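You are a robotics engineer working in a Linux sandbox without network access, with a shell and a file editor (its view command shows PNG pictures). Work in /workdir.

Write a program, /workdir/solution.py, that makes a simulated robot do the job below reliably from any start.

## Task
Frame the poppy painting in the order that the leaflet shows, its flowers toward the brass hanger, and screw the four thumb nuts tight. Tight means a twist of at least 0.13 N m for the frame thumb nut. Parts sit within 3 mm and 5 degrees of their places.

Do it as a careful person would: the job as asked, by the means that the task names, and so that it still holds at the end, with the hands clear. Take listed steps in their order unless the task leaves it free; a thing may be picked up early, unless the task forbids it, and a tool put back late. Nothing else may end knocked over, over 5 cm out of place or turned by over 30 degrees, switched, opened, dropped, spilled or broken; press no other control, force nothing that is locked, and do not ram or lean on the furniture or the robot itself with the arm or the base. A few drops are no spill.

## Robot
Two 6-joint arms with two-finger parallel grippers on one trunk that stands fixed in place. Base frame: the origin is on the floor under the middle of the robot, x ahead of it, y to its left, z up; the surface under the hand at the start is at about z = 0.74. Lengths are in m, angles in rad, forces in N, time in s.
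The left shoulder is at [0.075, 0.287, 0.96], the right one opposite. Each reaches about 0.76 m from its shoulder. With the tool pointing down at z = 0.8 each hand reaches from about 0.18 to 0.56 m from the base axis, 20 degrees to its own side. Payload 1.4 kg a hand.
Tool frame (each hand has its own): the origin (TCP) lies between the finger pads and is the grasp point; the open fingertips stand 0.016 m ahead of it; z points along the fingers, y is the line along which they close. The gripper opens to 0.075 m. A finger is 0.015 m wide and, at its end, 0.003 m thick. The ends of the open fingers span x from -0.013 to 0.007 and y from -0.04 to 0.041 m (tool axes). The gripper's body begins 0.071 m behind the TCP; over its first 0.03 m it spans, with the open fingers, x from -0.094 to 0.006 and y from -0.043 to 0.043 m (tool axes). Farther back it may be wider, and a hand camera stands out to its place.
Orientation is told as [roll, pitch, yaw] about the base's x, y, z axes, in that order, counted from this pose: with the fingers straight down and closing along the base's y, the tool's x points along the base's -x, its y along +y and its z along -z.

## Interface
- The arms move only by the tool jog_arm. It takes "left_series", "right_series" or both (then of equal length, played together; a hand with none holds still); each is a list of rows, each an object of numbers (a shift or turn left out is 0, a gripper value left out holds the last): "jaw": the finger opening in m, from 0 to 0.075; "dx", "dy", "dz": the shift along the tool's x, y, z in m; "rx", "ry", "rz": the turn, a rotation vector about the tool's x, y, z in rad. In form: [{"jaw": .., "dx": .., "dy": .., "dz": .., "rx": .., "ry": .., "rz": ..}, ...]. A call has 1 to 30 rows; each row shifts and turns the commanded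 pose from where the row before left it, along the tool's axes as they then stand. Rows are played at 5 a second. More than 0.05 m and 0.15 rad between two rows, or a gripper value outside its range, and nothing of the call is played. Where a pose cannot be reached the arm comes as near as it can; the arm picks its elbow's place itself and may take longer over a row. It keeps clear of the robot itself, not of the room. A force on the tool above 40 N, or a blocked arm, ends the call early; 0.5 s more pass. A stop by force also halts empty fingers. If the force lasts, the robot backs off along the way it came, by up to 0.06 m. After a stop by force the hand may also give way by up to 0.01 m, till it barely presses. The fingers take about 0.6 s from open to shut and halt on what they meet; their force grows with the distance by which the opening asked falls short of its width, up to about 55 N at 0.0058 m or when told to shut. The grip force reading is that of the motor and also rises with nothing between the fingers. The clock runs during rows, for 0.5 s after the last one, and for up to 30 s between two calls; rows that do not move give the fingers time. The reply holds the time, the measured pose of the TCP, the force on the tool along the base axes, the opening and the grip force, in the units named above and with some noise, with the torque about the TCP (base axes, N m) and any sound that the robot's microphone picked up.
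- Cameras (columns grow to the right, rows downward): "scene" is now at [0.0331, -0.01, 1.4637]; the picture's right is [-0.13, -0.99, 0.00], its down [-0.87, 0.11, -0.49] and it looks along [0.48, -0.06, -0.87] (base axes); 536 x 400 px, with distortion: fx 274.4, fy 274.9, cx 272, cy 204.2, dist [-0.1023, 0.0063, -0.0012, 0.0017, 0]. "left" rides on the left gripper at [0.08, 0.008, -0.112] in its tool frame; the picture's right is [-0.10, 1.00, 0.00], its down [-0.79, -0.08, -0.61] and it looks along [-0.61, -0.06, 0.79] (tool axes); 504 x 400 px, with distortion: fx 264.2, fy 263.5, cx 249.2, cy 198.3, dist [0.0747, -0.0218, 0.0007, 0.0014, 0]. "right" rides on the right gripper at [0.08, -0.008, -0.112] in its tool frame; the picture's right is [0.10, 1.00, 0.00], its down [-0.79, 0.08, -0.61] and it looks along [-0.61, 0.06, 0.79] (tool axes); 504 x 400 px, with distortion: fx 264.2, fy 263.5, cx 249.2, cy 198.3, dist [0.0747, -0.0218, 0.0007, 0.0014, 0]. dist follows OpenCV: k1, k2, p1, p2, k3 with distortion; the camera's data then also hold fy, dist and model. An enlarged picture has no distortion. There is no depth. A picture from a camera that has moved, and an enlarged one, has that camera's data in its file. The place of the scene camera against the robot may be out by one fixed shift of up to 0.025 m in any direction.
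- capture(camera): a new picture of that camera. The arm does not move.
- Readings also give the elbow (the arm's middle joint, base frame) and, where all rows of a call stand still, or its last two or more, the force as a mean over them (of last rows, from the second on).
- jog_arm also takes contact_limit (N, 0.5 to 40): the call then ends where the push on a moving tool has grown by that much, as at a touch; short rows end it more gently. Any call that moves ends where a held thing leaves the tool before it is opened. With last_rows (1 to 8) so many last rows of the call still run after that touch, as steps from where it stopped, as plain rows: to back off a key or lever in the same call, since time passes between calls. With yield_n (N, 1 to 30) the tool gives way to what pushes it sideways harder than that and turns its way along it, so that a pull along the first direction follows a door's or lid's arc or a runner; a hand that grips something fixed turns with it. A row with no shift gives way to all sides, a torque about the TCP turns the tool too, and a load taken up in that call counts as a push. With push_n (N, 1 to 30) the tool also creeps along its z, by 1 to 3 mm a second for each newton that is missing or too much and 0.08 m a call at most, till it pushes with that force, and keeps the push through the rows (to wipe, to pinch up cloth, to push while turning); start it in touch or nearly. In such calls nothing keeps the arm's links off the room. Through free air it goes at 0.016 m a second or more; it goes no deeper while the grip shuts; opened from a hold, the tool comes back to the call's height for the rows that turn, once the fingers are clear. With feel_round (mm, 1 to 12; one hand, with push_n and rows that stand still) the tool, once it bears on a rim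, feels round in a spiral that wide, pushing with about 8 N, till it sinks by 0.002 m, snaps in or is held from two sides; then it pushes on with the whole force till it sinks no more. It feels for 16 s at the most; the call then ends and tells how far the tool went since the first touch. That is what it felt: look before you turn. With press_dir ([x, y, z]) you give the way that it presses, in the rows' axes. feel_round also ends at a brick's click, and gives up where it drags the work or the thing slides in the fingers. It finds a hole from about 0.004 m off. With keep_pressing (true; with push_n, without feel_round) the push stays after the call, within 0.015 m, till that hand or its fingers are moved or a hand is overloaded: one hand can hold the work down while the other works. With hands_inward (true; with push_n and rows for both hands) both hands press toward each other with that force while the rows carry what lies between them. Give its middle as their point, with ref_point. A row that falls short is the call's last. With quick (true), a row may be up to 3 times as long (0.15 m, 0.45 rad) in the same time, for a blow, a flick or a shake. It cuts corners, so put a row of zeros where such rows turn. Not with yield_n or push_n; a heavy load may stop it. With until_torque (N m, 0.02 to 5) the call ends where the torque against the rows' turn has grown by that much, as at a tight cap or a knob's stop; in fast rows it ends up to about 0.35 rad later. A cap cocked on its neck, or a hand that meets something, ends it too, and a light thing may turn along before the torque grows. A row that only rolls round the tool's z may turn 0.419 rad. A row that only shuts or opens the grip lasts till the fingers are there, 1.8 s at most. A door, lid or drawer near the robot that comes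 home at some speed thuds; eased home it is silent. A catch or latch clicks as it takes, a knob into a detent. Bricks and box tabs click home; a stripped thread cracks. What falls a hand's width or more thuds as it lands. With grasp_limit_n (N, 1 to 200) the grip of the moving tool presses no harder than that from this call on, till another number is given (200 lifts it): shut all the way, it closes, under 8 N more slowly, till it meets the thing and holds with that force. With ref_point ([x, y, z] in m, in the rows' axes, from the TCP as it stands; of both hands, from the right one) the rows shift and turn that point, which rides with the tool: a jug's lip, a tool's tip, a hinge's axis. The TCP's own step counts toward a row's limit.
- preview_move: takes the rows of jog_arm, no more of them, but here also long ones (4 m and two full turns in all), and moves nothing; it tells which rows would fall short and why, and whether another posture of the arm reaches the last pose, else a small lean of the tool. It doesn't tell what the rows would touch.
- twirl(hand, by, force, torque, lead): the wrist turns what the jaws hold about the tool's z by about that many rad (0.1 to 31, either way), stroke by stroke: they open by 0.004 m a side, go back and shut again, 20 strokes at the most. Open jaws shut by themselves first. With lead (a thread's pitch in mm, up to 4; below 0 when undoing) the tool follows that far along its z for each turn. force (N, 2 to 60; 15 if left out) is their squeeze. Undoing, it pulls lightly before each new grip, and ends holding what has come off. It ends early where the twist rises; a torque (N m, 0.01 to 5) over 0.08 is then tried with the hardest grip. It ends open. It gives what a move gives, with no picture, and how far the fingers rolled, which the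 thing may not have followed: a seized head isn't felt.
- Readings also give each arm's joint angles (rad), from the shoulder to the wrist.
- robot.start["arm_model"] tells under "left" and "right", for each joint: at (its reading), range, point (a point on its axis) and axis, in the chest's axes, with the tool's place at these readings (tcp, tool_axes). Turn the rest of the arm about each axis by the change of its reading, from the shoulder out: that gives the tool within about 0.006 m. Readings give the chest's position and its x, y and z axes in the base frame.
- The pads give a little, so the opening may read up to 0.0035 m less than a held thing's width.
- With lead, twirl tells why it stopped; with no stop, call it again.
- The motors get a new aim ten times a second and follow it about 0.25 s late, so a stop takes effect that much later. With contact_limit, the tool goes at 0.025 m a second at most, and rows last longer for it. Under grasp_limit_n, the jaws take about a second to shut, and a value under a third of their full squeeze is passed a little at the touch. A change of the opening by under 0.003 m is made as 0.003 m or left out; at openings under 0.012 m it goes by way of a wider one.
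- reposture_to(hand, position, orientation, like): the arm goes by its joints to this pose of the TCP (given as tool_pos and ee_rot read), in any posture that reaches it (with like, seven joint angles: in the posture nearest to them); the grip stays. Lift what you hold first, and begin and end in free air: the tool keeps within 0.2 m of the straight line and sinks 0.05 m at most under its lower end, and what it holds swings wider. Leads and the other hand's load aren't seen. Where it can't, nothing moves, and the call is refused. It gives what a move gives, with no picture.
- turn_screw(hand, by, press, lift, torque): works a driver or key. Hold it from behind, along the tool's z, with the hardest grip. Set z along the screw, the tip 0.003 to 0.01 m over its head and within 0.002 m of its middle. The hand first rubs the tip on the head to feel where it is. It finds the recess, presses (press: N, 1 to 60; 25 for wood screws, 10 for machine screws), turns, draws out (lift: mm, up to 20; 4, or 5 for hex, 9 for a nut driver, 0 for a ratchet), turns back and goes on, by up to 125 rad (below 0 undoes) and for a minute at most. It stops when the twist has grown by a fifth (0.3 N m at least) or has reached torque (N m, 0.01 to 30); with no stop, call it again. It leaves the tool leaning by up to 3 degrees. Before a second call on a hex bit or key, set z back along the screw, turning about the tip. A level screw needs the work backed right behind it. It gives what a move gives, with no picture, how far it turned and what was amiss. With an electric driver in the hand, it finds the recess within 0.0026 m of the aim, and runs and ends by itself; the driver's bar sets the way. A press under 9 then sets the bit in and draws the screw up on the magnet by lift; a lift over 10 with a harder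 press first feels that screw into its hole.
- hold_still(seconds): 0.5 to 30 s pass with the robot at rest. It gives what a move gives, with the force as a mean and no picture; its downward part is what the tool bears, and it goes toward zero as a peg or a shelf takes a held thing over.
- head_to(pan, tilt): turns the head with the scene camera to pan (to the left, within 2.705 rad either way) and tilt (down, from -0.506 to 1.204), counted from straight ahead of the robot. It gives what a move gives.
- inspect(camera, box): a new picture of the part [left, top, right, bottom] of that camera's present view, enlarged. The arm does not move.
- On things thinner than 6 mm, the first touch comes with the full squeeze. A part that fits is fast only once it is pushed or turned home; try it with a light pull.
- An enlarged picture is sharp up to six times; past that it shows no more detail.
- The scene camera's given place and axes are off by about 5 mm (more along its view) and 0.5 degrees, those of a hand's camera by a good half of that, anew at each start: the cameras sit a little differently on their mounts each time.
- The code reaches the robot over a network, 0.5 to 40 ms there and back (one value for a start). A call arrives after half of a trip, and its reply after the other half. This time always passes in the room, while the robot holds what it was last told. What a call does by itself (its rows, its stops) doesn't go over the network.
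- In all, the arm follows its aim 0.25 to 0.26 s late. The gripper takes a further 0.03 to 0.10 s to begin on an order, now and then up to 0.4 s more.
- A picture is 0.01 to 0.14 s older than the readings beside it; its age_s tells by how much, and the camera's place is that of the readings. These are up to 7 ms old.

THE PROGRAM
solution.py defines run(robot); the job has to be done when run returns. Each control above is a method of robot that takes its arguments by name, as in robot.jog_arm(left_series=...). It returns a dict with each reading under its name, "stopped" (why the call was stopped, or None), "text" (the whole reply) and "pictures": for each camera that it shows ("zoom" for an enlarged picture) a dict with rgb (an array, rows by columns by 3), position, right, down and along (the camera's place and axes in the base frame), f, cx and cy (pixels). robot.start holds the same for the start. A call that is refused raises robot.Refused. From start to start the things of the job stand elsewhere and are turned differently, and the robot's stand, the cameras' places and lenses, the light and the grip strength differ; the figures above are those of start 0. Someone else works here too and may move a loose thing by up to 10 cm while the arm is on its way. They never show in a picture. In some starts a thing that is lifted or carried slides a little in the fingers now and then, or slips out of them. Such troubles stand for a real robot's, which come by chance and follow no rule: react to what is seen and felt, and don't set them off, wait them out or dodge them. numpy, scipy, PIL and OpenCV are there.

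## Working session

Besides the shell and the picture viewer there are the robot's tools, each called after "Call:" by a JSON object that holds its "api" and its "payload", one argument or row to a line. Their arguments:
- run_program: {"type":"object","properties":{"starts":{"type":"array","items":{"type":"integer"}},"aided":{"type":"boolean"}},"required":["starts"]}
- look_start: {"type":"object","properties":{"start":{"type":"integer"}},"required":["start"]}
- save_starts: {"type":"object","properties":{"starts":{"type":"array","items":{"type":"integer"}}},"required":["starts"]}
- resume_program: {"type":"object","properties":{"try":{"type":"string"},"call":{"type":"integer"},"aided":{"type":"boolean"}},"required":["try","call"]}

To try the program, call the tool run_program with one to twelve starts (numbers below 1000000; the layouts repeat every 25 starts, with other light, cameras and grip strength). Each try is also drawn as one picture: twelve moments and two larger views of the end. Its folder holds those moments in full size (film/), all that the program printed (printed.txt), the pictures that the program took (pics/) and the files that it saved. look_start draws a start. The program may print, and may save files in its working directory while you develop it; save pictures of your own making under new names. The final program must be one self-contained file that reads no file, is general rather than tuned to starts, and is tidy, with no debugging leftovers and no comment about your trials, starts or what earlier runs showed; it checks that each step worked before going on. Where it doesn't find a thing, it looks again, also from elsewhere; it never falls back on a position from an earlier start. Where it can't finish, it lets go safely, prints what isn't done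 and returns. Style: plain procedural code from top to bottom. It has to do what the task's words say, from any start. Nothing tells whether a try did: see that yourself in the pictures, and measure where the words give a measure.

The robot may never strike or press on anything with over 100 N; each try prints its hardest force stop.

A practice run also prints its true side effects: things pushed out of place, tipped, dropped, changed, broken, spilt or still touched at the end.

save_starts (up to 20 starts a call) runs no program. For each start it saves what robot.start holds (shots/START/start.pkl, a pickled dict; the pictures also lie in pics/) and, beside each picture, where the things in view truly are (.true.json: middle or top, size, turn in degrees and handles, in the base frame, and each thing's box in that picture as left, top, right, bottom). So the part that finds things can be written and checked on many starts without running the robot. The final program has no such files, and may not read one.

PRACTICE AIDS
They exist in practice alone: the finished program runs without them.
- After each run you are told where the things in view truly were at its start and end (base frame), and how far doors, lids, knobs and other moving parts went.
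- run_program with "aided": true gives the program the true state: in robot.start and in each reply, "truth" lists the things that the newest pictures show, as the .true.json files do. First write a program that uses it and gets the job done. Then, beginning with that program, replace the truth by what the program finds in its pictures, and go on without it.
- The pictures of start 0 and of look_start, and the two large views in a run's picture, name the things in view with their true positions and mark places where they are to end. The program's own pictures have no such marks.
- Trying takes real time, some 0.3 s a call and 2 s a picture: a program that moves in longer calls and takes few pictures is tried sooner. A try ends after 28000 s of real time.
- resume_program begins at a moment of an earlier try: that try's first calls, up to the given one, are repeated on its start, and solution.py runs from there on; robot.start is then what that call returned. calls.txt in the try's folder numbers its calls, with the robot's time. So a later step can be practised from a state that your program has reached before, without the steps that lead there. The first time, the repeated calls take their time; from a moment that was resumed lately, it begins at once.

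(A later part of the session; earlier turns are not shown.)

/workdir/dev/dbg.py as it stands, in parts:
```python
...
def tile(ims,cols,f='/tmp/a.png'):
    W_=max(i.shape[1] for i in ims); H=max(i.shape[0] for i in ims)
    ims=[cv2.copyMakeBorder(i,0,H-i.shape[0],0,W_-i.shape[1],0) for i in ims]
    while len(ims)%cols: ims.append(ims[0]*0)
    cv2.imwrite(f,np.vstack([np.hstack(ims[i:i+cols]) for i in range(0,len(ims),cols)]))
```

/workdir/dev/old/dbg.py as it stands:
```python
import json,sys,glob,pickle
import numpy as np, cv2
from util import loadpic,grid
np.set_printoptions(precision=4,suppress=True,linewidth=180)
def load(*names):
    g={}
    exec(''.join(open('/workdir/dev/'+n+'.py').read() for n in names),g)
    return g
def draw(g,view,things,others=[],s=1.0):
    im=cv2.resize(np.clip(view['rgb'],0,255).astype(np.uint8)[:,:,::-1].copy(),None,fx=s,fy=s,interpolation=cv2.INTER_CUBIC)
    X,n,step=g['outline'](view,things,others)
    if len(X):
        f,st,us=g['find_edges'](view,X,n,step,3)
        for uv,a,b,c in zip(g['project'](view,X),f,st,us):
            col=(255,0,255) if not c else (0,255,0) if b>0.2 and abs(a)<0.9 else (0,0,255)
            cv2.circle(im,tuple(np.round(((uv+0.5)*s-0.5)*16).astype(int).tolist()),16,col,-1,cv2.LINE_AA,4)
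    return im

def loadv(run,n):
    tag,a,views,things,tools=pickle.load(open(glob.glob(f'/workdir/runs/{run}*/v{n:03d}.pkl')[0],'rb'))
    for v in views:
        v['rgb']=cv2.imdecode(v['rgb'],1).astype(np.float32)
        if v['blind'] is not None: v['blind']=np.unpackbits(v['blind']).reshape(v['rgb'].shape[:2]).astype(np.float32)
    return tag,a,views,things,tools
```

```bash
cd /workdir/runs; sed -n 425,500p 040_start116/trail.txt | cut -c1-200; echo ...; sed -n 770,860p 040_start116/trail.txt | grep -v "TURN\|spot \|refit" | cut -c1-200; cat 040_start116/printed.txt | tail -8
```

```text
[359 624s 853r] TURN 3 5.61 0.8258581415627342 twist=0.04 rise=[-0.02] jaw=0.0204
[360 626s 858r] TURN 3 5.66 0.5258581415627341 twist=0.05 rise=[0.] jaw=0.0204
[361 627s 861r] TURN 3 5.71 0.22585814156273415 twist=0.1 rise=[0.05] jaw=0.0204
[362 628s 864r] TURN 3 5.76 -0.07414185843726584 twist=0.04 rise=[-0.01] jaw=0.0204
[363 629s 868r] TURN 3 5.80 -0.37414185843726583 twist=0.05 rise=[0.] jaw=0.0202
[364 630s 871r] TURN 3 5.85 -0.6741418584372658 twist=0.06 rise=[0.01] jaw=0.0202
[365 632s 876r] TURN 3 5.90 -0.9741418584372659 twist=0.08 rise=[0.03] jaw=0.0202
[366 633s 879r] TURN 3 5.93 -1.1341418584372658 twist=0.03 rise=[-0.03] jaw=0.0202
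[367 634s 881r] TURN 3 5.95 -1.2941418584372657 twist=0.05 rise=[0.] jaw=0.0202
[368 635s 884r] TURN 3 5.97 -1.4265997502250747 twist=0.07 rise=[0.02] jaw=0.0202
[370 637s 888r] TRUE nut [0.419, -0.111, 0.782] yaw -114.0 tilt 0 [0.775, 0.788] back [489. -30.] -93.0 
[372 639s 891r] nut seen [-2.8   0.23 -0.27] clarity=0.9444 pic=224
[373 642s 897r] jaw 0.0193 0.022 55.8 
[374 642s 899r] TURN 3 6.00 2.165858141562734 twist=0.07 rise=[0.02] jaw=0.0193
[375 644s 902r] TURN 3 6.02 2.005858141562734 twist=0.11 rise=[0.06] jaw=0.0193
[376 644s 905r] TURN 3 6.05 1.845858141562734 twist=0.03 rise=[-0.03] jaw=0.0193
[377 645s 907r] TURN 3 6.07 1.685858141562734 twist=0.07 rise=[0.02] jaw=0.0193
[378 646s 909r] TURN 3 6.10 1.5258581415627341 twist=0.05 rise=[-0.01] jaw=0.0193
[379 647s 913r] TURN 3 6.13 1.3658581415627342 twist=0.07 rise=[0.02] jaw=0.0193
[380 648s 917r] TURN 3 6.15 1.2058581415627343 twist=0.17 rise=[0.11] jaw=0.0193
[383 651s 924r] TURN 3 6.18 1.0458581415627344 twist=0.2 rise=[0.21 0.2  0.14] jaw=0.0193
[386 653s 931r] TURN 3 6.20 0.8858581415627343 twist=0.31 rise=[0.3  0.23 0.25] jaw=0.0196
[388 655s 935r] TRUE nut [0.419, -0.11, 0.782] yaw 165.0 tilt 0 [0.775, 0.788] back [489. -30.] -94.0 
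[389 657s 936r] MARK nut0_tight call 389 
[389 657s 936r] travel right [ 190. -470. 1000.] lift=0.0 room=0.002 margin=0.3325
[398 663s 944r] spot back [482.91 -27.62] -92.00000000000001 score=0.6814
[398 663s 944r] refit back [ -3.77  -3.2    0.     0.     0.   -18.39] share=0.9343 count=270 pic=225
[398 663s 945r] spot nut [ 466. -514.] score=0.8485
[398 663s 945r] refit nut 1 [ 0.81  0.35  0.   -0.    0.   -0.  ] share=0.8333 count=20 pic=226
[398 663s 945r] spot nut [ 442. -470.] score=0.7762
[398 663s 945r] refit nut 2 [ 1.19 -0.01  0.   -0.    0.   -0.  ] share=0.8333 count=20 pic=227
[398 663s 945r] spot nut [ 410. -422.] score=0.7632
[398 663s 945r] refit nut 3 [-0.31 -0.2   0.   -0.   -0.   -0.  ] share=0.9167 count=22 pic=228
[398 663s 945r] SURVEY []  pic=229
[398 663s 946r] NUT nut 3 [ 409.69 -422.2   740.  ] (np.float64(1.0), np.float64(-0.33617886609159914), 0.26) 
[398 663s 946r] travel right [ 405.77 -420.83  825.58] lift=0.0 room=0.002 margin=0.8028
[400 669s 950r] nut seen [ 1.78 -0.95 -2.11] clarity=0.9556 pic=230
[402 672s 952r] nut seen [-0.74  0.04  0.78] clarity=0.9417 pic=231
[404 673s 953r] nut seen [0.18 0.03 0.24] clarity=0.9111 pic=232
[405 674s 953r] straddle [ 0.43  1.81 -0.07  6.28 -1.   -0.19] 
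[406 676s 956r] jaw 0.0199 0.022 22.1 
[407 678s 958r] MARK nut1_held call 407 
[407 678s 958r] travel right [421.77  26.83 828.29] lift=0.0 room=0.002 margin=0.4204
[408 681s 961r] stopped right why=stopped in row 11 (right hand): the held thing left the tool; the commanded pose is now the measured one
[408 681s 961r] SETBACK the nut 3 slipped out of the fingers 
[408 681s 961r] MARK setback0 call 408 
[411 685s 963r] travel right [ 190. -470. 1000.] lift=0.0 room=0.002 margin=0.3325
[420 690s 970r] spot back [482.91 -27.62] -92.00000000000001 score=0.6807
[420 690s 971r] refit back [-0.01 -0.    0.    0.    0.   -0.11] share=0.9377 count=271 pic=233
[420 690s 971r] spot nut [ 466. -514.] score=0.8456
[420 690s 971r] refit nut 1 [ 0.82  0.33  0.   -0.    0.   -0.  ] share=0.875 count=21 pic=234
[420 690s 971r] spot nut [ 442. -470.] score=0.7765
[420 690s 971r] refit nut 2 [ 1.2   0.03  0.   -0.    0.   -0.  ] share=0.875 count=21 pic=235
[420 690s 971r] spot nut [ 452. -320.] score=0.2686
[420 690s 971r] SURVEY ['nut 3']  pic=236
[420 690s 971r] travel left [ 202.94  367.6  1000.  ] lift=0.0 room=-0.0458 margin=0.1816
[421 694s 973r] travel right [ 168.71 -484.34 1000.  ] lift=0.0 room=0.002 margin=0.3318
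[430 697s 979r] spot back [482.52 -27.88] -92.00000000000001 score=0.6809
[430 697s 979r] refit back [-0.78  0.41  0.    0.    0.    0.35] share=0.9194 count=368 pic=237
[430 697s 980r] spot nut [ 466. -512.] score=0.8249
[430 697s 980r] refit nut 1 [-0.43 -0.8   0.   -0.   -0.   -0.  ] share=1.0 count=24 pic=238
[430 697s 980r] spot nut [ 442. -468.] score=0.8091
[430 697s 980r] refit nut 2 [-0.01 -0.85  0.    0.   -0.   -0.  ] share=1.0 count=24 pic=239
[430 697s 980r] spot nut [ 450. -322.] score=0.2472
[430 697s 980r] SURVEY ['nut 3']  pic=240
[430 697s 980r] travel left [ 218.05  295.53 1000.  ] lift=0.0 room=-0.0282 margin=0.1771
[431 701s 982r] travel right [ 240.41 -415.12 1000.  ] lift=0.0 room=0.002 margin=0.334
[440 705s 988r] spot back [483.17 -29.25] -92.00000000000001 score=0.6702
[440 705s 989r] refit back [ 1.61 -0.71  0.   -0.    0.   -0.91] share=0.9429 count=268 pic=241
[440 705s 989r] spot nut [ 468. -514.] score=0.8119
[440 705s 989r] refit nut 1 [-0.09 -0.4   0.    0.   -0.   -0.  ] share=0.9474 count=18 pic=242
[440 705s 989r] spot nut [ 444. -470.] score=0.7752
[440 705s 989r] refit nut 2 [ 0.28 -0.6   0.    0.   -0.    0.  ] share=1.0 count=21 pic=243
[440 705s 989r] spot nut [ 454. -322.] score=0.2946
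[440 705s 989r] SURVEY ['nut 3']  pic=244
[440 705s 989r] travel left [ 210.  350. 1000.] lift=0.0 room=-0.0094 margin=0.1802
...
[822 1195s 1846r] travel right [ 464.23 -111.76  827.59] lift=0.0 room=0.002 margin=0.5021
[824 1204s 1851r] locate right share=0.8113 count=130 off=[-0.07  0.16  0.01 -2.97  0.68 -1.11] pic=330
[824 1204s 1851r] locate right share=0.8176 count=131 off=[-0.07  0.06  0.07 -0.45  0.03 -0.55] pic=332
[826 1207s 1854r] locate right share=0.7473 count=139 off=[ 0.54 -0.55  0.51  2.77  1.19 -0.08] pic=333
[827 1209s 1854r] at grip [ 0.35 -0.14  0.51 -3.94 -0.61 -0.39] 
[828 1211s 1863r] jaw 0.0277 0.027999999999999997 33.6 
[831 1218s 1899r] travel right [ 190. -470. 1000.] lift=0.0 room=0.002 margin=0.3325
[840 1224s 1907r] SURVEY ['nut 3']  pic=335
[840 1224s 1907r] travel left [ 202.94  367.6  1000.  ] lift=0.0 room=-0.0461 margin=0.1816
[841 1228s 1909r] travel right [ 168.71 -484.34 1000.  ] lift=0.0 room=0.002 margin=0.3318
[850 1231s 1916r] SURVEY ['nut 3']  pic=337
[850 1231s 1916r] travel left [ 218.05  295.53 1000.  ] lift=0.0 room=-0.0288 margin=0.1771
[851 1236s 1919r] travel right [ 240.41 -415.12 1000.  ] lift=0.0 room=0.002 margin=0.334
[860 1240s 1925r] SURVEY ['nut 3']  pic=339
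[860 1240s 1925r] travel left [ 210.  350. 1000.] lift=0.0 room=-0.0095 margin=0.1802
[861 1244s 1928r] travel right [ 190. -470. 1000.] lift=0.0 room=0.002 margin=0.3325
[870 1247s 1934r] SURVEY ['nut 3']  pic=341
[871 1247s 1936r] TRUE back [0.466, -0.078, 0.763] yaw -54.0 tilt 0 [0.74, 0.785] in back [ 0. 12. 23.] back (array([456., -85.]), -54.0) 
[871 1247s 1936r] SETBACK no loose nut is within reach 
[871 1247s 1936r] MARK setback1 call 871 
[879 1251s 1941r] SURVEY ['nut 3']  pic=343
[879 1251s 1941r] travel left [ 202.94  367.6  1000.  ] lift=0.0 room=-0.0461 margin=0.1816
[880 1255s 1944r] travel right [ 168.71 -484.34 1000.  ] lift=0.0 room=0.002 margin=0.3318
[889 1258s 1951r] SURVEY ['nut 3']  pic=345
[889 1258s 1951r] travel left [ 218.05  295.53 1000.  ] lift=0.0 room=-0.0288 margin=0.1771
[890 1263s 1953r] travel right [ 240.41 -415.12 1000.  ] lift=0.0 room=0.002 margin=0.334
[899 1266s 1960r] SURVEY ['nut 3']  pic=347
[899 1266s 1960r] travel left [ 210.  350. 1000.] lift=0.0 room=-0.0094 margin=0.1802
[900 1271s 1963r] travel right [ 190. -470. 1000.] lift=0.0 room=0.002 margin=0.3325
[909 1274s 1970r] SURVEY ['nut 3']  pic=349
[909 1274s 1971r] SLIDE right 3 3 [450.63 -83.31] -38.73340930029222 
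[909 1274s 1971r] travel right [ 399.21 -118.03  827.59] lift=0.0 room=0.002 margin=0.6736
[911 1283s 1976r] locate right share=0.8514 count=126 off=[ 0.5  -0.29  0.36  1.34  1.47 -0.7 ] pic=350
[911 1283s 1976r] locate right share=0.8514 count=126 off=[ 0.04 -0.04  0.01 -0.06  0.09 -0.05] pic=352
[913 1286s 1979r] locate right share=0.7238 count=131 off=[-0.01  0.39  0.33 -0.72  1.55 -0.58] pic=353
[914 1288s 1980r] at grip [ 0.5  -0.57 -0.65  2.45 -1.14  0.96] 
[915 1290s 1990r] jaw 0.0274 0.027999999999999997 34.0 
[918 1295s 2004r] travel right [ 190. -470. 1000.] lift=0.0 room=0.002 margin=0.3325
[927 1300s 2011r] SURVEY ['nut 3']  pic=355
[927 1300s 2011r] travel left [ 202.94  367.6  1000.  ] lift=0.0 room=-0.0461 margin=0.1816
[928 1304s 2014r] travel right [ 168.71 -484.34 1000.  ] lift=0.0 room=0.002 margin=0.3318
[937 1307s 2020r] SURVEY ['nut 3']  pic=357
[937 1307s 2020r] travel left [ 218.05  295.53 1000.  ] lift=0.0 room=-0.0291 margin=0.1771
[938 1312s 2023r] travel right [ 240.41 -415.12 1000.  ] lift=0.0 room=0.002 margin=0.334
[947 1316s 2029r] SURVEY ['nut 3']  pic=359
[947 1316s 2029r] travel left [ 210.  350. 1000.] lift=0.0 room=-0.0095 margin=0.1802
[948 1320s 2032r] travel right [ 190. -470. 1000.] lift=0.0 room=0.002 margin=0.3325
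[957 1323s 2038r] SURVEY ['nut 3']  pic=361
[958 1323s 2039r] TRUE back [0.464, -0.079, 0.763] yaw -41.0 tilt 0 [0.74, 0.785] in back [ 0. 12. 23.] back (array([456., -88.]), -41.0) 
[958 1323s 2039r] SETBACK no loose nut is within reach 
[958 1323s 2039r] MARK setback2 call 958 
Setback: the nut 3 slipped out of the fingers
Setback: no loose nut is within reach
Setback: no loose nut is within reach
Setback: no loose nut is within reach
Setback: no loose nut is within reach
Setback: no loose nut is within reach
Stopped: five tries in a row have failed. Not laid: nothing - nuts not tight: 1.
```

```bash
cd /workdir/runs/040_start116; ls | grep -v "^v[0-9]" ; ls film; ls pics | grep -n "41[0-9]_\|42[0-9]_" | head -30
```

```text
calls.txt
film
film.png
mark_cream.pkl
mark_cream_laid.pkl
mark_cream_over.pkl
mark_frame.pkl
mark_frame_laid.pkl
mark_frame_over.pkl
mark_gilt.pkl
mark_gilt_laid.pkl
mark_gilt_over.pkl
mark_nut0_held.pkl
mark_nut0_on.pkl
mark_nut0_tight.pkl
mark_nut1_held.pkl
mark_nut1_on.pkl
mark_nut1_tight.pkl
mark_nut2_held.pkl
mark_nut2_on.pkl
mark_nut2_tight.pkl
mark_painting.pkl
mark_painting_laid.pkl
mark_painting_over.pkl
mark_pane.pkl
mark_pane_laid.pkl
mark_pane_over.pkl
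mark_placed.pkl
mark_ready.pkl
mark_red.pkl
mark_red_laid.pkl
mark_red_over.pkl
mark_setback0.pkl
mark_setback1.pkl
mark_setback2.pkl
mark_setback3.pkl
mark_setback4.pkl
mark_setback5.pkl
pics
printed.txt
solution.py
trail.txt
00_0s.png
01_108s.png
02_297s.png
03_663s.png
04_880s.png
05_1119s.png
06_1251s.png
07_1300s.png
08_1327s.png
09_1355s.png
10_1383s.png
11_1407s.png
495:413_zoom.json
496:413_zoom.png
497:415_zoom.json
498:415_zoom.png
```

```bash
cd /workdir/runs/040_start116; sed -n 408,422p calls.txt | cut -c1-160; ls pics | awk -F_ '$1>=409 && $1<=445' | grep png | tr '\n' ' '
```

```text
408 681.0 s jog_arm
409 682.3 s jog_arm
410 683.8 s jog_arm
411 684.6 s reposture_to
412 688.5 s jog_arm
413 689.6 s head_to
414 689.6 s capture
415 689.6 s inspect
416 689.7 s inspect
417 689.7 s inspect
418 689.8 s inspect
419 689.8 s inspect
420 689.9 s inspect
421 693.9 s jog_arm
422 695.4 s jog_arm
413_zoom.png 415_zoom.png 432_zoom.png 436_scene.png 437_zoom.png 438_zoom.png 439_zoom.png 440_zoom.png 441_zoom.png 442_zoom.png 444_zoom.png 
```

```bash
cd /workdir/runs/040_start116; python3 -c "
import cv2
a=cv2.imread('pics/439_zoom.png'); print(a.shape); cv2.imwrite('/tmp/a.png',cv2.resize(a,None,fx=1.6,fy=1.6,interpolation=cv2.INTER_CUBIC))"; ls pics | wc -l
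```

```text
(396, 536, 3)
1014
```

View /tmp/a.png

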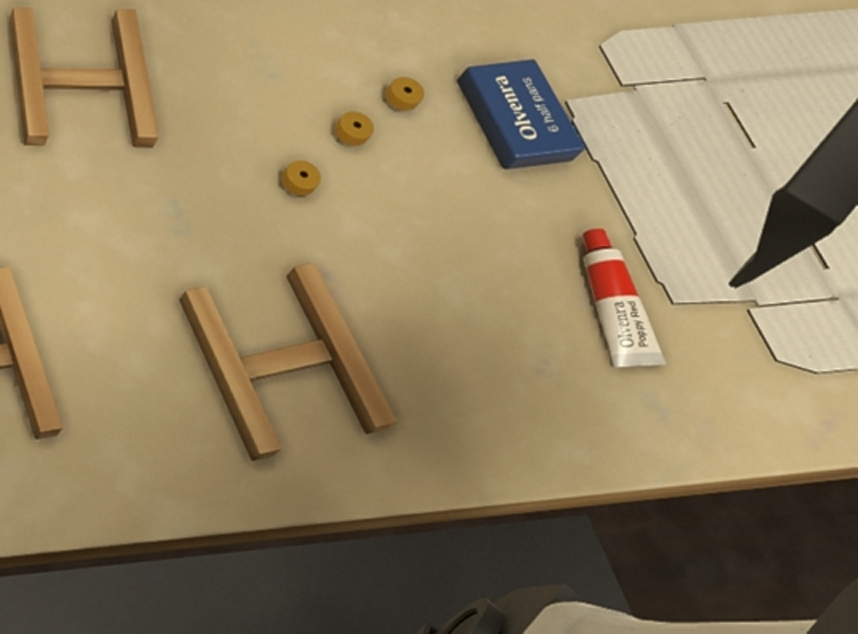

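```bash
cd /workdir/runs/040_start116; ls pics | grep scene.png | tr '\n' ' '; python3 -c "
import cv2,glob
fs=sorted(glob.glob('pics/*_scene.png')); f=fs[-1]; n=int(f[5:].split('_')[0]); print(f)
import os
g=[x for x in glob.glob('pics/*_zoom.png') if int(x[5:].split('_')[0])==n+3][0]
a=cv2.imread(g); cv2.imwrite('/tmp/a.png',cv2.resize(a,None,fx=1.8,fy=1.8,interpolation=cv2.INTER_CUBIC))"
```

```text
000_scene.png 005_scene.png 059_scene.png 1003_scene.png 1012_scene.png 1022_scene.png 1032_scene.png 1042_scene.png 1050_scene.png 1060_scene.png 1070_scene.png 1080_scene.png 1088_scene.png 1098_scene.png 1108_scene.png 1118_scene.png 289_scene.png 436_scene.png 458_scene.png 468_scene.png 478_scene.png 488_scene.png 649_scene.png 659_scene.png 669_scene.png 679_scene.png 838_scene.png 848_scene.png 858_scene.png 868_scene.png 886_scene.png 896_scene.png 906_scene.png 916_scene.png 925_scene.png 935_scene.png 945_scene.png 955_scene.png 973_scene.png 983_scene.png 993_scene.png pics/993_scene.png
```

View /tmp/a.png

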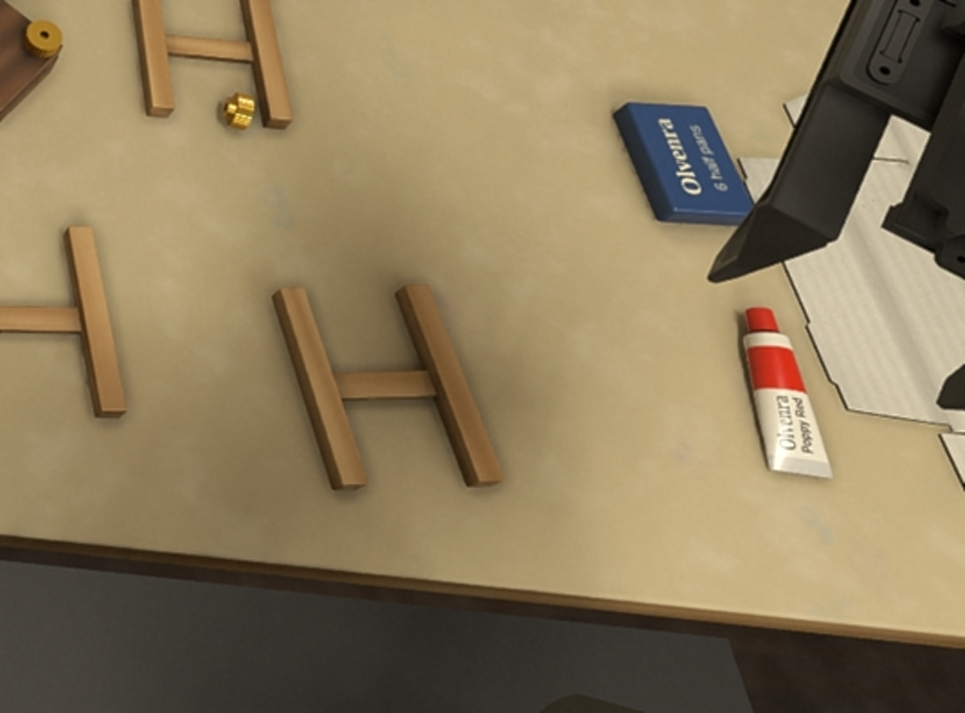

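```bash
cd /workdir/runs; grep -H "slipped out\|left the tool" */printed.txt | sed 's/\/printed.txt//' | cut -c1-140 | sort | uniq | head -50; echo; for d in */; do [ -f $d/mark_pane_laid.pkl ] && echo -n "$d "; done; echo; for d in */; do [ -f $d/mark_painting_laid.pkl ] && echo -n "$d "; done
```

```text
032_start21:Setback: the cream slipped out of the fingers
038_start100:Setback: the cream slipped out of the fingers
038_start104:Setback: the nut 1 slipped out of the fingers
038_start104:Setback: the nut 3 slipped out of the fingers
038_start104:Setback: the red slipped out of the fingers
038_start112:Setback: the nut 2 slipped out of the fingers
040_start104:Setback: the red slipped out of the fingers
040_start114:Setback: the gilt slipped out of the fingers
040_start116:Setback: the nut 3 slipped out of the fingers
040_start117:Setback: the nut 2 slipped out of the fingers
040_start117:Setback: the red slipped out of the fingers

023_start13/ 023_start21/ 023_start24/ 023_start5/ 032_start2/ 032_start21/ 032_start24/ 038_start101/ 038_start103/ 038_start104/ 038_start105/ 038_start106/ 038_start108/ 038_start109/ 038_start110/ 038_start111/ 038_start112/ 040_start101/ 040_start105/ 040_start106/ 040_start107/ 040_start112/ 040_start113/ 040_start114/ 040_start115/ 040_start116/ 040_start117/ 040_start118/ 
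023_start13/ 023_start21/ 023_start24/ 023_start5/ 032_start2/ 032_start21/ 032_start24/ 038_start100/ 038_start101/ 038_start103/ 038_start104/ 038_start105/ 038_start106/ 038_start107/ 038_start108/ 038_start109/ 038_start110/ 038_start111/ 038_start112/ 040_start101/ 040_start104/ 040_start105/ 040_start106/ 040_start107/ 040_start112/ 040_start113/ 040_start114/ 040_start115/ 040_start116/ 040_start117/ 040_start118/ 
```

```bash
cd /workdir/runs; sed -n 44,82p 040_start106/trail.txt | cut -c1-200; echo; sed -n 48,64p 040_start113/trail.txt | cut -c1-200; grep -H "nipped\|closed\|scooped" 040_*/trail.txt | sed 's/\/trail.txt//' | cut -c1-150
```

```text
[35 58s 70r] locate right share=0.918 count=472 off=[  2.28  -2.14   9.01 -28.82 -67.21  88.07] pic=17
[35 58s 72r] locate right share=0.8121 count=430 off=[ -1.12   0.48  -1.16  -7.88 -34.56  20.26] pic=18
[35 58s 73r] locate right share=0.939 count=360 off=[ 0.84  0.3  -0.63 -9.13  6.56 -9.01] pic=19
[35 58s 74r] locate right share=0.8987 count=285 off=[ 0.18 -0.45 -0.29 11.    4.42 -0.44] pic=20
[35 58s 74r] MODEL right 4 [ 0.14 -1.01 -0.11 -2.06  1.46 -5.23] [ 1.68  2.58  3.51 17.76 -7.88  2.17 -1.02 -1.7  -7.84  3.26] 
[35 58s 74r] MARK ready call 35 
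[35 58s 84r] WAYS [0.17, 0.1, 0.09, 0.07, 0.07, 0.17] 
[35 58s 85r] MARK placed call 35 
[35 58s 86r] WAY painting right 0.8287108663033395 1 [50.   22.   22.   44.    0.46] 0.08000000000000002 
[35 58s 86r] travel right [ 523.13 -259.67  805.48] lift=0.0 room=0.002 margin=0.758
[37 66s 92r] locate right share=0.8967 count=168 off=[-0.53 -2.36 -0.24  2.24 10.29  0.41] pic=21
[37 66s 92r] refit painting [-0.06  0.01  0.   -0.   -0.    0.86] share=0.9773 count=86 pic=22
[37 66s 93r] locate right share=0.9545 count=84 off=[ 0.21  0.06  0.26 -0.44  3.29 -0.45] pic=23
[39 68s 94r] locate right share=0.8125 count=91 off=[ 0.83 -0.09  0.62 -1.75  1.34  2.16] pic=24
[42 71s 97r] locate right share=0.87 count=91 off=[-0.26 -0.07  0.37  1.09  0.46 -1.9 ] pic=25
[42 71s 97r] scooped [ 0.24 -0.04 -0.14 -1.3   1.32  7.31] 
[44 74s 99r] nipped 0.0151 0.01730104311113052 
[45 76s 101r] stopped right why=stopped in row 5 (right hand): the held thing left the tool; the commanded pose is now the measured one
[47 82s 104r] closed 0.0 
[47 82s 104r] SETBACK the fingers missed the painting 
[47 82s 104r] MARK setback0 call 47 
[51 87s 108r] travel right [ 190. -470. 1000.] lift=0.0 room=0.002 margin=0.3053
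[60 94s 117r] spot frame [568. 256.] 104.0 score=0.9189
[60 94s 119r] spot back [574. -60.] -92.00000000000001 score=0.8054
[60 94s 120r] spot red [370.  58.] 88.0 score=0.8672
[60 94s 122r] spot gilt [ 414. -108.] 92.0 score=0.7307
[60 94s 123r] spot cream [ 390. -322.] 96.00000000000001 score=0.8551
[60 94s 126r] spot pane [402. 272.] 84.0 score=0.677
[60 94s 127r] refit frame [ 0.07  0.06  0.   -0.    0.   -0.25] share=0.9589 count=282 pic=26
[60 94s 127r] refit back [-0.05  0.03 -0.    0.    0.   -0.16] share=0.8804 count=324 pic=27
[60 94s 128r] refit red [-0.08 -0.01  0.    0.   -0.    0.69] share=0.9773 count=172 pic=28
[60 94s 128r] refit gilt [-0.05  0.   -0.   -0.    0.   -1.1 ] share=0.9415 count=177 pic=29
[60 94s 129r] refit cream [ 0.06  0.06 -0.    0.    0.    0.24] share=1.0 count=160 pic=30
[60 94s 129r] refit pane [ 0.02 -0.02 -0.   -0.    0.    1.9 ] share=0.9611 count=173 pic=31
[61 94s 153r] FALLEN painting [0.84, 0.79, 0.75, 0.72, 0.71, 0.69, 0.65, 0.63, 0.62] [0.44, 0.98, 0.98, 0.98, 0.98, 0.98] 
[61 94s 153r] fallen at [ 597.4  -264.76  755.33] -91.69374594425194 1.1828538864189542 
[62 94s 154r] TRUE painting [0.601, -0.26, 0.755] yaw -92.0 tilt 0 [0.754, 0.757] in back [204.7  28.6  15. ] back (array([576., -55.]), -91.0) 
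[62 94s 154r] refit painting [  8.51  -0.39   1.33  10.8  -17.6   -9.62] share=0.981 count=206 pic=32
[62 94s 155r] spot nut [ 504. -466.] score=0.8085

[35 58s 79r] MODEL right 4 [-0.45 -0.41 -0.3  -1.28 -0.04 -6.72] [ 1.6   2.18 -1.    9.25  3.28 -0.75  1.53 -2.12 -4.44  3.69] 
[35 58s 79r] MARK ready call 35 
[35 58s 85r] WAYS [0.09, -0.02, -0.02, -0.02, 0.0, 0.04] 
[35 58s 86r] MARK placed call 35 
[35 58s 86r] WAY painting right 0.9083874421210774 1 [44.   33.   18.   44.    0.46] 0.0 
[35 58s 86r] travel right [ 420.61 -261.35  805.04] lift=0.015 room=0.002 margin=0.3728
[37 67s 92r] locate right share=0.875 count=144 off=[ 1.09 -2.1  -3.   -4.   18.53 -0.02] pic=21
[37 67s 92r] refit painting [-0.64 -0.24  0.    0.   -0.   -4.34] share=0.9459 count=72 pic=22
[37 67s 92r] locate right share=1.0 count=76 off=[ 0.39 -0.14 -0.48  4.16  1.59  0.59] pic=23
[39 69s 95r] locate right share=0.809 count=73 off=[ 1.44  2.92 -0.18  0.31  0.66  6.04] pic=24
[42 72s 98r] locate right share=0.8 count=87 off=[-0.62 -2.35  0.64  1.03  0.1  -5.24] pic=25
[42 72s 98r] scooped [-0.35  2.8  -0.39 -4.79  1.67 10.43] 
[44 76s 100r] nipped 0.0 0.014588265297684887 
[46 80s 103r] closed 0.0 
[46 80s 103r] SETBACK the fingers missed the painting 
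[46 80s 103r] MARK setback0 call 46 
[49 84s 106r] travel right [ 190. -470. 1000.] lift=0.0 room=0.002 margin=0.3176
040_start101:[42 73s 103r] scooped [-0.99 -1.85  2.79  0.67 -0.83 -0.95] 
040_start101:[44 76s 106r] nipped 0.0034 0.009380513179937745 
040_start101:[46 80s 111r] closed 0.0021 
040_start101:[177 340s 425r] scooped [-3.63  0.89 -0.8   4.68 10.33 15.83] 
040_start101:[179 344s 428r] nipped 0.0046 0.013588265297684888 
040_start101:[181 348s 433r] closed 0.0015 
040_start104:[43 76s 104r] scooped [-0.12 -1.42  0.03 -0.36  3.63 -2.32] 
040_start104:[45 80s 106r] nipped 0.0074 0.009380513179937745 
040_start104:[47 84s 111r] closed 0.002 
040_start105:[42 71s 105r] scooped [ 1.94  1.45 -1.22 -0.3   1.65 -8.63] 
040_start105:[44 75s 108r] nipped 0.0112 0.014588265297684887 
040_start105:[46 79s 113r] closed 0.002 
040_start105:[160 304s 403r] scooped [-0.43 -0.27 -0.2   1.67 -2.58  3.92] 
040_start105:[162 308s 407r] nipped 0.0106 0.011375427518080608 
040_start105:[164 312s 412r] closed 0.0018 
040_start106:[42 71s 97r] scooped [ 0.24 -0.04 -0.14 -1.3   1.32  7.31] 
040_start106:[44 74s 99r] nipped 0.0151 0.01730104311113052 
040_start106:[47 82s 104r] closed 0.0 
040_start106:[69 122s 166r] scooped [ 0.42  3.07 -1.44 -5.76  7.91  0.8 ] 
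040_start106:[71 125s 170r] nipped 0.0066 0.014588265297684887 
040_start106:[73 130s 175r] closed 0.0021 
040_start106:[254 461s 560r] scooped [-1.3   0.24 -0.74 -2.49  5.55  6.49] 
040_start106:[256 464s 564r] nipped 0.0072 0.009792891118370128 
040_start106:[258 468s 569r] closed 0.0016 
040_start107:[63 117s 166r] scooped [ 2.27 -0.92 -1.55 -1.81 -6.47  2.14] 
040_start107:[65 121s 170r] nipped 0.0041 0.009380513179937745 
040_start107:[67 125s 174r] closed 0.0022 
040_start107:[195 374s 501r] scooped [ 0.57 -0.95  2.45 -3.97 -6.14 -2.49] 
040_start107:[197 378s 503r] nipped 0.0084 0.008380513179937744 
040_start107:[199 382s 508r] closed 0.0019 
040_start112:[42 72s 99r] scooped [ 0.08  0.24 -0.17 -4.11  4.38 -1.02] 
040_start112:[44 75s 101r] nipped 0.0055 0.009380513179937745 
040_start112:[46 80s 108r] closed 0.0022 
040_start112:[172 332s 424r] scooped [-2.03  1.21  0.51  6.06 -0.43  2.12] 
040_start112:[174 336s 427r] nipped 0.0079 0.008380513179937744 
040_start112:[176 340s 432r] closed 0.0018 
040_start113:[42 72s 98r] scooped [-0.35  2.8  -0.39 -4.79  1.67 10.43] 
040_start113:[44 76s 100r] nipped 0.0 0.014588265297684887 
040_start113:[46 80s 103r] closed 0.0 
040_start113:[67 120s 159r] scooped [-0.58  0.39 -1.62  1.19  9.46 -2.18] 
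040_start113:[69 123s 162r] nipped 0.0059 0.012375427518080608 
040_start113:[71 128s 167r] closed 0.0022 
040_start113:[193 372s 477r] scooped [-0.38  3.02  2.46  1.77 -9.82 -1.88] 
040_start113:[195 376s 479r] nipped 0.0094 0.009792891118370128 
040_start113:[197 380s 484r] closed 0.0018 
040_start114:[42 72s 96r] scooped [-1.35 -0.29  2.04  2.73  1.91  1.18] 
040_start114:[44 76s 99r] nipped 0.0041 0.009380513179937745 
040_start114:[46 80s 103r] closed 0.002 
040_start114:[173 324s 436r] scooped [-1.32  1.24 -1.7  -0.57 -3.84  2.54] 
040_start114:[175 327s 439r] nipped 0.0088 0.009792891118370128 
040_start114:[177 331s 444r] closed 0.0017 
040_start115:[62 117s 166r] scooped [  0.24  -1.77   1.47  -8.17   0.08 -12.4 ] 
040_start115:[64 121s 170r] nipped 0.0072 0.010792891118370129 
040_start115:[66 125s 175r] closed 0.0022 
040_start115:[195 378s 496r] scooped [-2.18  1.41  0.43  2.04  6.67  3.11] 
040_start115:[197 382s 499r] nipped 0.0113 0.011375427518080608 
040_start115:[199 386s 504r] closed 0.0017 
040_start116:[61 111s 152r] scooped [ 0.22 -0.4   1.41 -4.64 -7.59  1.2 ] 
040_start116:[63 114s 155r] nipped 0.0062 0.010792891118370129 
040_start116:[65 118s 159r] closed 0.0022 
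040_start116:[193 369s 471r] scooped [-3.05 -0.89 -1.01 -8.7   0.95  5.93] 
040_start116:[195 372s 473r] nipped 0.0084 0.008380513179937744 
040_start116:[197 376s 479r] closed 0.0017 
040_start117:[61 107s 145r] scooped [ 1.03 -1.29  2.46  1.24 -3.44  3.78] 
040_start117:[63 110s 148r] nipped 0.0036 0.009380513179937745 
040_start117:[65 114s 152r] closed 0.002 
040_start117:[209 405s 501r] scooped [-6.42 -0.56 -2.24 -8.17  7.89  3.47] 
040_start117:[211 409s 505r] nipped 0.0046 0.011375427518080608 
040_start117:[213 413s 510r] closed 0.0019 
040_start118:[62 109s 153r] scooped [-0.8   0.39  2.05  2.06  0.49  3.6 ] 
040_start118:[64 113s 157r] nipped 0.006 0.010792891118370129 
040_start118:[66 117s 161r] closed 0.0021 
040_start118:[196 382s 494r] scooped [ 0.36  1.52  1.48 11.96 -3.69  1.6 ] 
040_start118:[198 386s 497r] nipped 0.0162 0.013588265297684888 
040_start118:[200 390s 502r] closed 0.0015 
```

```bash
cd /workdir/runs; grep -H " pin " 040_*/trail.txt | sed 's/\/trail.txt//' | awk '{s=$0; sub(/.*score=/,"",s); split(s,a," "); if (a[1]<0.72) print}' | cut -c1-130; grep -H " pin " 040_*/trail.txt | wc -l; sed -n 515,549p 040_start107/trail.txt | cut -c1-170
```

```text
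040_start101:[716 1103s 1733r] pin [0.6 0.3 0. ] score=0.6291 pic=314
040_start106:[892 1355s 2034r] pin [-0.7 -0.4  0. ] score=0.6536 pic=434
040_start107:[315 554s 757r] pin [-2.3 -1.5  0. ] score=0.582 pic=237
040_start107:[452 747s 1135r] pin [ 5.5 -4.9  0. ] score=0.5044 pic=269
040_start107:[454 750s 1139r] pin [-8.9  8.9  0. ] score=0.2947 pic=270
040_start107:[456 753s 1143r] pin [-8.9  8.9  0. ] score=0.3298 pic=271
040_start107:[458 756s 1146r] pin [-8.9  8.9  0. ] score=0.2247 pic=272
040_start107:[460 759s 1150r] pin [-8.9  8.9  0. ] score=0.2835 pic=273
040_start113:[608 946s 1375r] pin [-2.9 -1.5  0. ] score=0.4886 pic=293
040_start113:[795 1211s 1837r] pin [ 0.6 -0.9  0. ] score=0.5921 pic=340
040_start113:[797 1214s 1841r] pin [-0.1  0.4  0. ] score=0.6421 pic=341
040_start113:[801 1220s 1848r] pin [-0.2 -0.4  0. ] score=0.657 pic=343
040_start117:[453 751s 1077r] pin [ 7.7 -4.3  0. ] score=0.4807 pic=262
040_start117:[455 754s 1081r] pin [-8.9  4.5  0. ] score=0.5741 pic=263
040_start117:[536 860s 1189r] pin [-6.6  8.9  0. ] score=0.4547 pic=293
040_start117:[538 862s 1193r] pin [-0.9 -8.9  0. ] score=0.4153 pic=294
040_start118:[442 731s 1016r] pin [-1.7  0.7  0. ] score=0.7056 pic=248
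040_start118:[613 970s 1385r] pin [-3.5 -0.6  0. ] score=0.4878 pic=293
040_start118:[615 974s 1389r] pin [2.8 0.9 0. ] score=0.5318 pic=294
040_start118:[621 983s 1400r] pin [0.2 0.  0. ] score=0.6761 pic=297
040_start118:[833 1272s 1877r] pin [-1.7 -2.6  0. ] score=0.5099 pic=352
040_start118:[835 1275s 1881r] pin [2.5 2.1 0. ] score=0.5966 pic=353
172
[440 732s 1112r] travel right [498.84  29.33 830.05] lift=0.0 room=0.002 margin=-0.0349
[442 737s 1118r] locate right share=0.8952 count=96 off=[-4.27  0.75 -1.84  1.15  6.69  6.85] pic=263
[442 737s 1118r] locate right share=0.8762 count=96 off=[-4.06  1.12 -2.28  0.25  4.85  4.28] pic=264
[442 737s 1118r] refit back [ 0.    0.   -0.    0.   -0.   -0.76] share=0.8857 count=97 pic=265
[442 737s 1118r] locate right share=0.8952 count=97 off=[-0.11 -0.17  0.27  0.49  1.12  0.91] pic=266
[443 737s 1119r] nut seen [ 3.12  3.21 -3.64] clarity=0.9306 pic=267
[443 737s 1119r] nut in hand [0.13 0.48 0.  ] 
[447 742s 1126r] down -0.09645518505518869 
[448 743s 1129r] down 0.47868861421440645 
[448 743s 1129r] touch -1.6776925381927834 3.920964978275099 
[450 744s 1132r] nut seen [ 2.81  2.5  -2.67] clarity=0.9083 pic=268
[450 744s 1132r] nut in hand [0.75 0.64 0.  ] 
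[452 747s 1135r] pin [ 5.5 -4.9  0. ] score=0.5044 pic=269
[454 750s 1139r] pin [-8.9  8.9  0. ] score=0.2947 pic=270
[456 753s 1143r] pin [-8.9  8.9  0. ] score=0.3298 pic=271
[458 756s 1146r] pin [-8.9  8.9  0. ] score=0.2247 pic=272
[460 759s 1150r] pin [-8.9  8.9  0. ] score=0.2835 pic=273
[460 759s 1150r] over stud [-0.24  0.04 -0.5   1.5  -0.44  0.65] 
[461 761s 1153r] ON STUD 0.0004 -3.7317781916261157 [ 0.64  0.62 -4.78] 
[462 761s 1153r] TRUE nut [0.483, 0.02, 0.789] yaw 151.0 tilt 1 [0.782, 0.796] back [570. -14.] 14.0 
[464 764s 1157r] MARK nut1_on call 464 
[464 764s 1157r] SCREW 1 0.26 1.9806298192526413 -0.5500975961391366 
[464 764s 1157r] travel right [469.54  27.51 865.58] lift=0.0 room=0.002 margin=0.087
[466 766s 1158r] nut seen [10.43 -7.39 -7.71] clarity=0.9722 pic=274
[468 769s 1160r] nut seen [-0.82  1.    1.13] clarity=0.9722 pic=275
[470 770s 1161r] nut seen [-0.21  0.23  0.62] clarity=0.9472 pic=276
[471 771s 1162r] straddle [ 1.94 -0.75  3.14  3.86 -2.59 -1.99] 
[473 772s 1164r] nut seen [ 1.3  -2.01  0.2 ] clarity=0.9889 pic=277
[475 774s 1166r] nut seen [-1.79  0.23  0.98] clarity=0.95 pic=278
[477 775s 1168r] nut seen [-2.9  -0.47  0.92] clarity=0.8944 pic=279
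[477 775s 1168r] shifts [ 1.3  -2.01  0.2   0.    0.    0.   -1.79  0.23  0.98 -2.9  -0.47  0.92] 
[478 778s 1174r] jaw 0.0213 0.022 7.2 
[483 785s 1186r] nut seen [-7.64  5.84 -8.73] clarity=0.6972 pic=280
[484 789s 1188r] jaw 0.0 0.022 0.1 
[484 789s 1188r] SETBACK the fingers did not close on the part 
```

```bash
cd /workdir/dev; cat > t41.py <<'E'
from dbg import *
L=[('040_start101',314),('040_start106',434),('040_start107',237),('040_start107',269),('040_start113',293),('040_start113',340),('040_start117',262),('040_start117',293),('040_start118',248),('040_start118',293),('040_start118',294),('040_start118',352)]
ims=[]
for r,n in L:
    im=cv2.imread(f'/workdir/runs/{r}/v{n:03d}.jpg'); im=cv2.resize(im,None,fx=0.62,fy=0.62,interpolation=cv2.INTER_AREA); cv2.putText(im,f'{r[-3:]} {n}',(4,16),0,0.55,(255,255,255),2); ims.append(im)
tile(ims,4)
E
python3 t41.py
```

```text
(no output)
```

View /tmp/a.png

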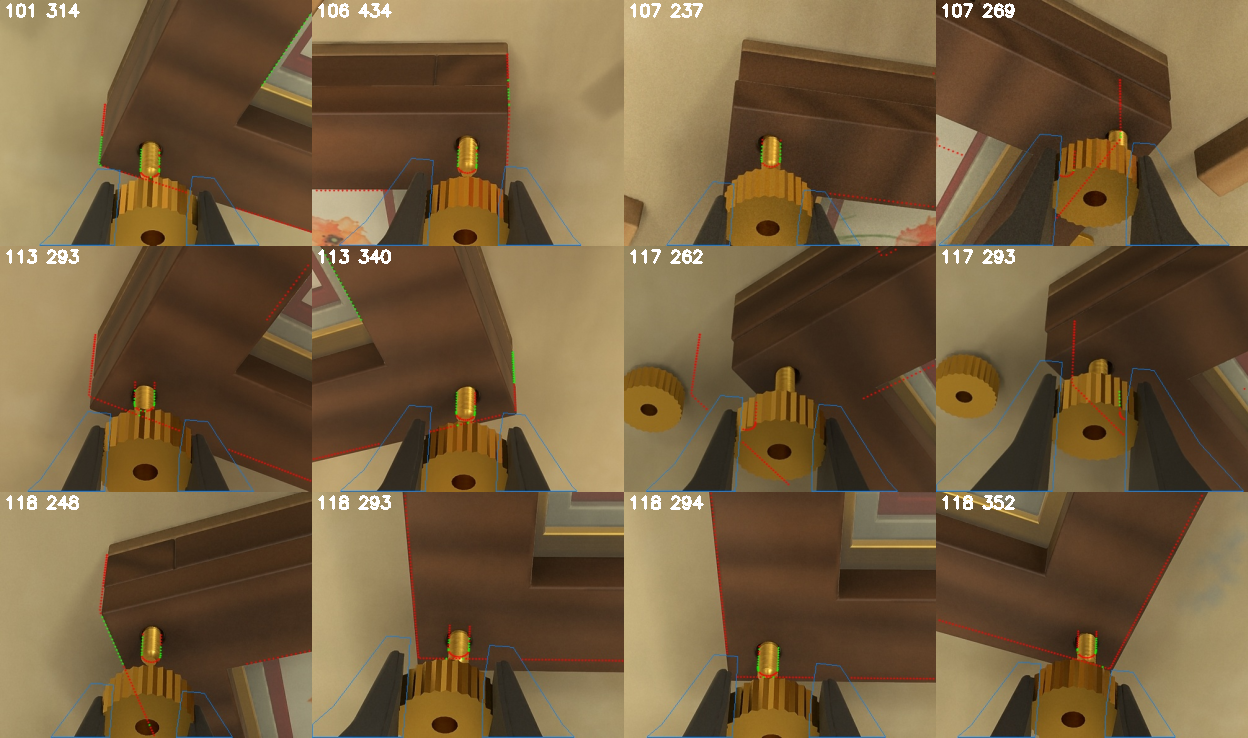

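```bash
cd /workdir/runs; for d in 040_*; do echo "== $d"; grep -A1 "ON STUD" $d/trail.txt | grep -v "^--" | awk '/ON STUD/{printf "%s %s h=%.1f", $1,$6,$7; next} {print "  true z",$8, $12}' | tr '\n' '|'; echo; grep " touch " $d/trail.txt | awk '{printf "%.1f/%.1f  ", $5,$6}'; echo; done; sed -n 505,541p 040_start117/trail.txt | cut -c1-170
```

```text
== 040_start101
[287 0.0004 h=-5.4  true z 0.787] 0|[445 0.0004 h=-5.1  true z 0.787] 0|[579 0.0004 h=-4.8  true z 0.787] 0|[719 0.0004 h=-3.4  true z 0.787] 0|
-0.5/4.8  -1.2/4.2  -1.4/4.0  -0.6/4.7  
== 040_start104


== 040_start105
[250 0.0004 h=-5.4  true z 0.787] 0|[395 0.0004 h=-5.1  true z 0.787] 0|[540 0.0004 h=-5.4  true z 0.787] 0|[715 0.0004 h=-4.7  true z 0.787] 0|
-0.8/4.4  -0.8/4.4  -1.1/4.2  -0.1/5.0  
== 040_start106
[399 0.0004 h=-4.9  true z 0.787] 0|[581 0.0004 h=-5.9  true z 0.787] 0|[718 0.0004 h=-5.2  true z 0.787] 0|[895 0.0004 h=-5.4  true z 0.787] 0|
-1.3/4.1  0.4/8.0  -0.8/4.5  -0.8/4.5  
== 040_start107
[318 0.0004 h=-3.1  true z 0.787] 0|[461 0.0004 h=-3.7  true z 0.789] 1|
-1.0/4.5  -1.7/3.9  
== 040_start112
[266 0.0004 h=-6.2  true z 0.787] 0|[453 0.0004 h=0.2  true z 0.792] 0|[459 0.0016 h=-6.0  true z 0.787] 0|[617 0.0004 h=-6.1  true z 0.787] 0|[779 0.0004 h=0.1  true z 0.792] 1|[785 0.0016 h=-5.6  true z 0.787] 0|
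4.6/9.2  -0.6/7.3  1.0/6.0  -1.6/6.5  
== 040_start113
[296 0.0004 h=-5.6  true z 0.787] 0|[447 0.0004 h=-4.9  true z 0.787] 0|[617 0.0004 h=-5.3  true z 0.787] 0|[804 0.0004 h=-5.2  true z 0.787] 0|
-1.6/6.4  -2.6/5.5  -0.7/4.6  -1.8/3.6  
== 040_start114
[284 0.0004 h=-4.9  true z 0.787] 0|[426 0.0004 h=-6.0  true z 0.787] 0|[562 0.0004 h=-4.9  true z 0.787] 0|[796 0.0004 h=-5.2  true z 0.787] 0|
-0.9/4.5  0.1/7.8  -1.6/3.9  0.1/5.3  
== 040_start115
[288 0.0004 h=0.1  true z 0.792] 0|[294 0.0016 h=-5.1  true z 0.787] 0|[450 0.0004 h=-5.8  true z 0.787] 0|[589 0.0004 h=-7.0  true z 0.787] 0|[779 0.0004 h=-5.6  true z 0.787] 0|
-0.6/4.8  0.2/5.5  1.1/6.6  -1.8/3.7  
== 040_start116
[283 0.0004 h=-5.7  true z 0.787] 0|[478 0.0004 h=-5.6  true z 0.787] 0|[666 0.0004 h=-5.3  true z 0.787] 0|
-0.4/4.8  0.0/5.2  -0.0/5.1  
== 040_start117
[313 0.0004 h=-5.6  true z 0.787] 0|[462 0.0004 h=-5.6  true z 0.792] 1|[545 0.0004 h=-6.7  true z 0.789] 2|[760 0.0004 h=-2.7  true z 0.787] 0|[780 0.0016 h=-6.0  true z 0.787] 0|[960 0.0004 h=-4.8  true z 0.787] 0|
-0.7/7.2  -1.8/4.2  -0.8/4.5  -0.6/4.7  3.0/7.7  -2.2/4.0  
== 040_start118
[291 0.0004 h=-5.5  true z 0.787] 0|[423 0.0004 h=0.7  true z 0.792] 1|[433 0.0016 h=0.7  true z 0.792] 0|[443 -0.0008 h=0.6  true z 0.792] 0|[455 0.0004 h=-5.5  true z 0.787] 0|[622 0.0004 h=1.2  true z 0.792] 2|[632 0.0016 h=1.3  true z 0.792] 1|[646 -0.0008 h=0.8  true z 0.792] 1|[660 0.0004 h=-4.8  true z 0.787] 0|[842 0.0004 h=-4.7  true z 0.787] 0|
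-0.2/5.0  -0.6/4.7  -1.9/3.7  -1.8/3.7  
[432 721s 1042r] SURVEY []  pic=250
[432 721s 1042r] NUT nut 3 [ 408.91 -343.08  740.  ] (np.float64(1.0), np.float64(-0.12285893893602824), 0.26) 
[432 721s 1042r] travel right [ 404.79 -342.57  825.58] lift=0.0 room=0.002 margin=0.8814
[434 727s 1045r] nut seen [ 2.43  0.59 -2.04] clarity=1.0 pic=251
[436 730s 1047r] nut seen [-0.08  0.39  0.93] clarity=1.0 pic=252
[438 730s 1048r] nut seen [ 0.27 -0.24 -0.13] clarity=1.0 pic=253
[439 731s 1048r] straddle [ 0.79 -0.98 -0.12 -1.33 -2.38 -3.41] 
[440 734s 1051r] jaw 0.0211 0.022 21.8 
[441 736s 1052r] MARK nut1_held call 441 
[441 736s 1052r] travel right [528.96   5.5  830.65] lift=0.0 room=0.002 margin=-0.0339
[443 740s 1057r] locate right share=0.6452 count=82 off=[-8.37 -4.24 -5.8   8.62 24.88  8.67] pic=254
[443 740s 1058r] locate right share=0.2906 count=34 off=[ 2.74 -0.35 -6.91 -6.15  3.6  -1.24] pic=255
[443 740s 1058r] refit back [ 16.46   5.83   0.     0.     0.   -32.74] share=0.3 count=39 pic=256
[443 740s 1058r] locate right share=0.3855 count=32 off=[ 3.3  -0.13 -7.08 -6.4   3.57 -1.65] pic=257
[443 740s 1058r] refit back [  3.74  -0.38   0.     0.    -0.   -17.03] share=0.4059 count=42 pic=258
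[443 740s 1058r] locate right share=0.8065 count=76 off=[  4.26   0.99  -4.7    3.7    4.99 -10.  ] pic=259
[443 740s 1058r] SOUGHT back [ 15.04   5.46   0.     0.    -0.   -17.03] 
[444 740s 1060r] nut seen [-0.26  0.05  0.55] clarity=0.8444 pic=260
[444 740s 1060r] nut in hand [0.27 0.42 0.  ] 
[448 746s 1067r] down -0.9634236117191941 
[449 747s 1069r] down 0.37874263565185196 
[449 747s 1069r] touch -1.7979499637853433 4.172299033794569 
[451 748s 1072r] nut seen [-0.05 -0.01  0.54] clarity=0.8861 pic=261
[451 748s 1072r] nut in hand [0.45 0.34 0.  ] 
[453 751s 1077r] pin [ 7.7 -4.3  0. ] score=0.4807 pic=262
[455 754s 1081r] pin [-8.9  4.5  0. ] score=0.5741 pic=263
[457 757s 1085r] pin [-5.4 -2.3  0. ] score=0.8714 pic=264
[459 760s 1088r] pin [-2.8 -0.4  0. ] score=0.8911 pic=265
[461 763s 1092r] pin [-1.6 -0.5  0. ] score=0.8966 pic=266
[461 763s 1092r] over stud [-4.85 -1.96 -3.58 -1.27  4.98 -0.99] 
[462 766s 1096r] ON STUD 0.0004 -5.642056147670452 [ 3.84  1.15 -6.41] 
[463 766s 1096r] TRUE nut [0.522, -0.029, 0.792] yaw -54.0 tilt 1 [0.785, 0.799] back [486.  74.] -108.0 
[465 768s 1099r] MARK nut1_on call 465 
[465 768s 1099r] SCREW 0 0.38 1.6675255002965268 -0.6014025272961017 
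[465 768s 1099r] travel right [533.01 -18.44 865.63] lift=0.0 room=0.002 margin=0.2432
[467 770s 1100r] nut seen [ 43.17 -19.12 -41.47] clarity=0.9778 pic=267
[467 770s 1100r] SETBACK a nut is not where it was 
```

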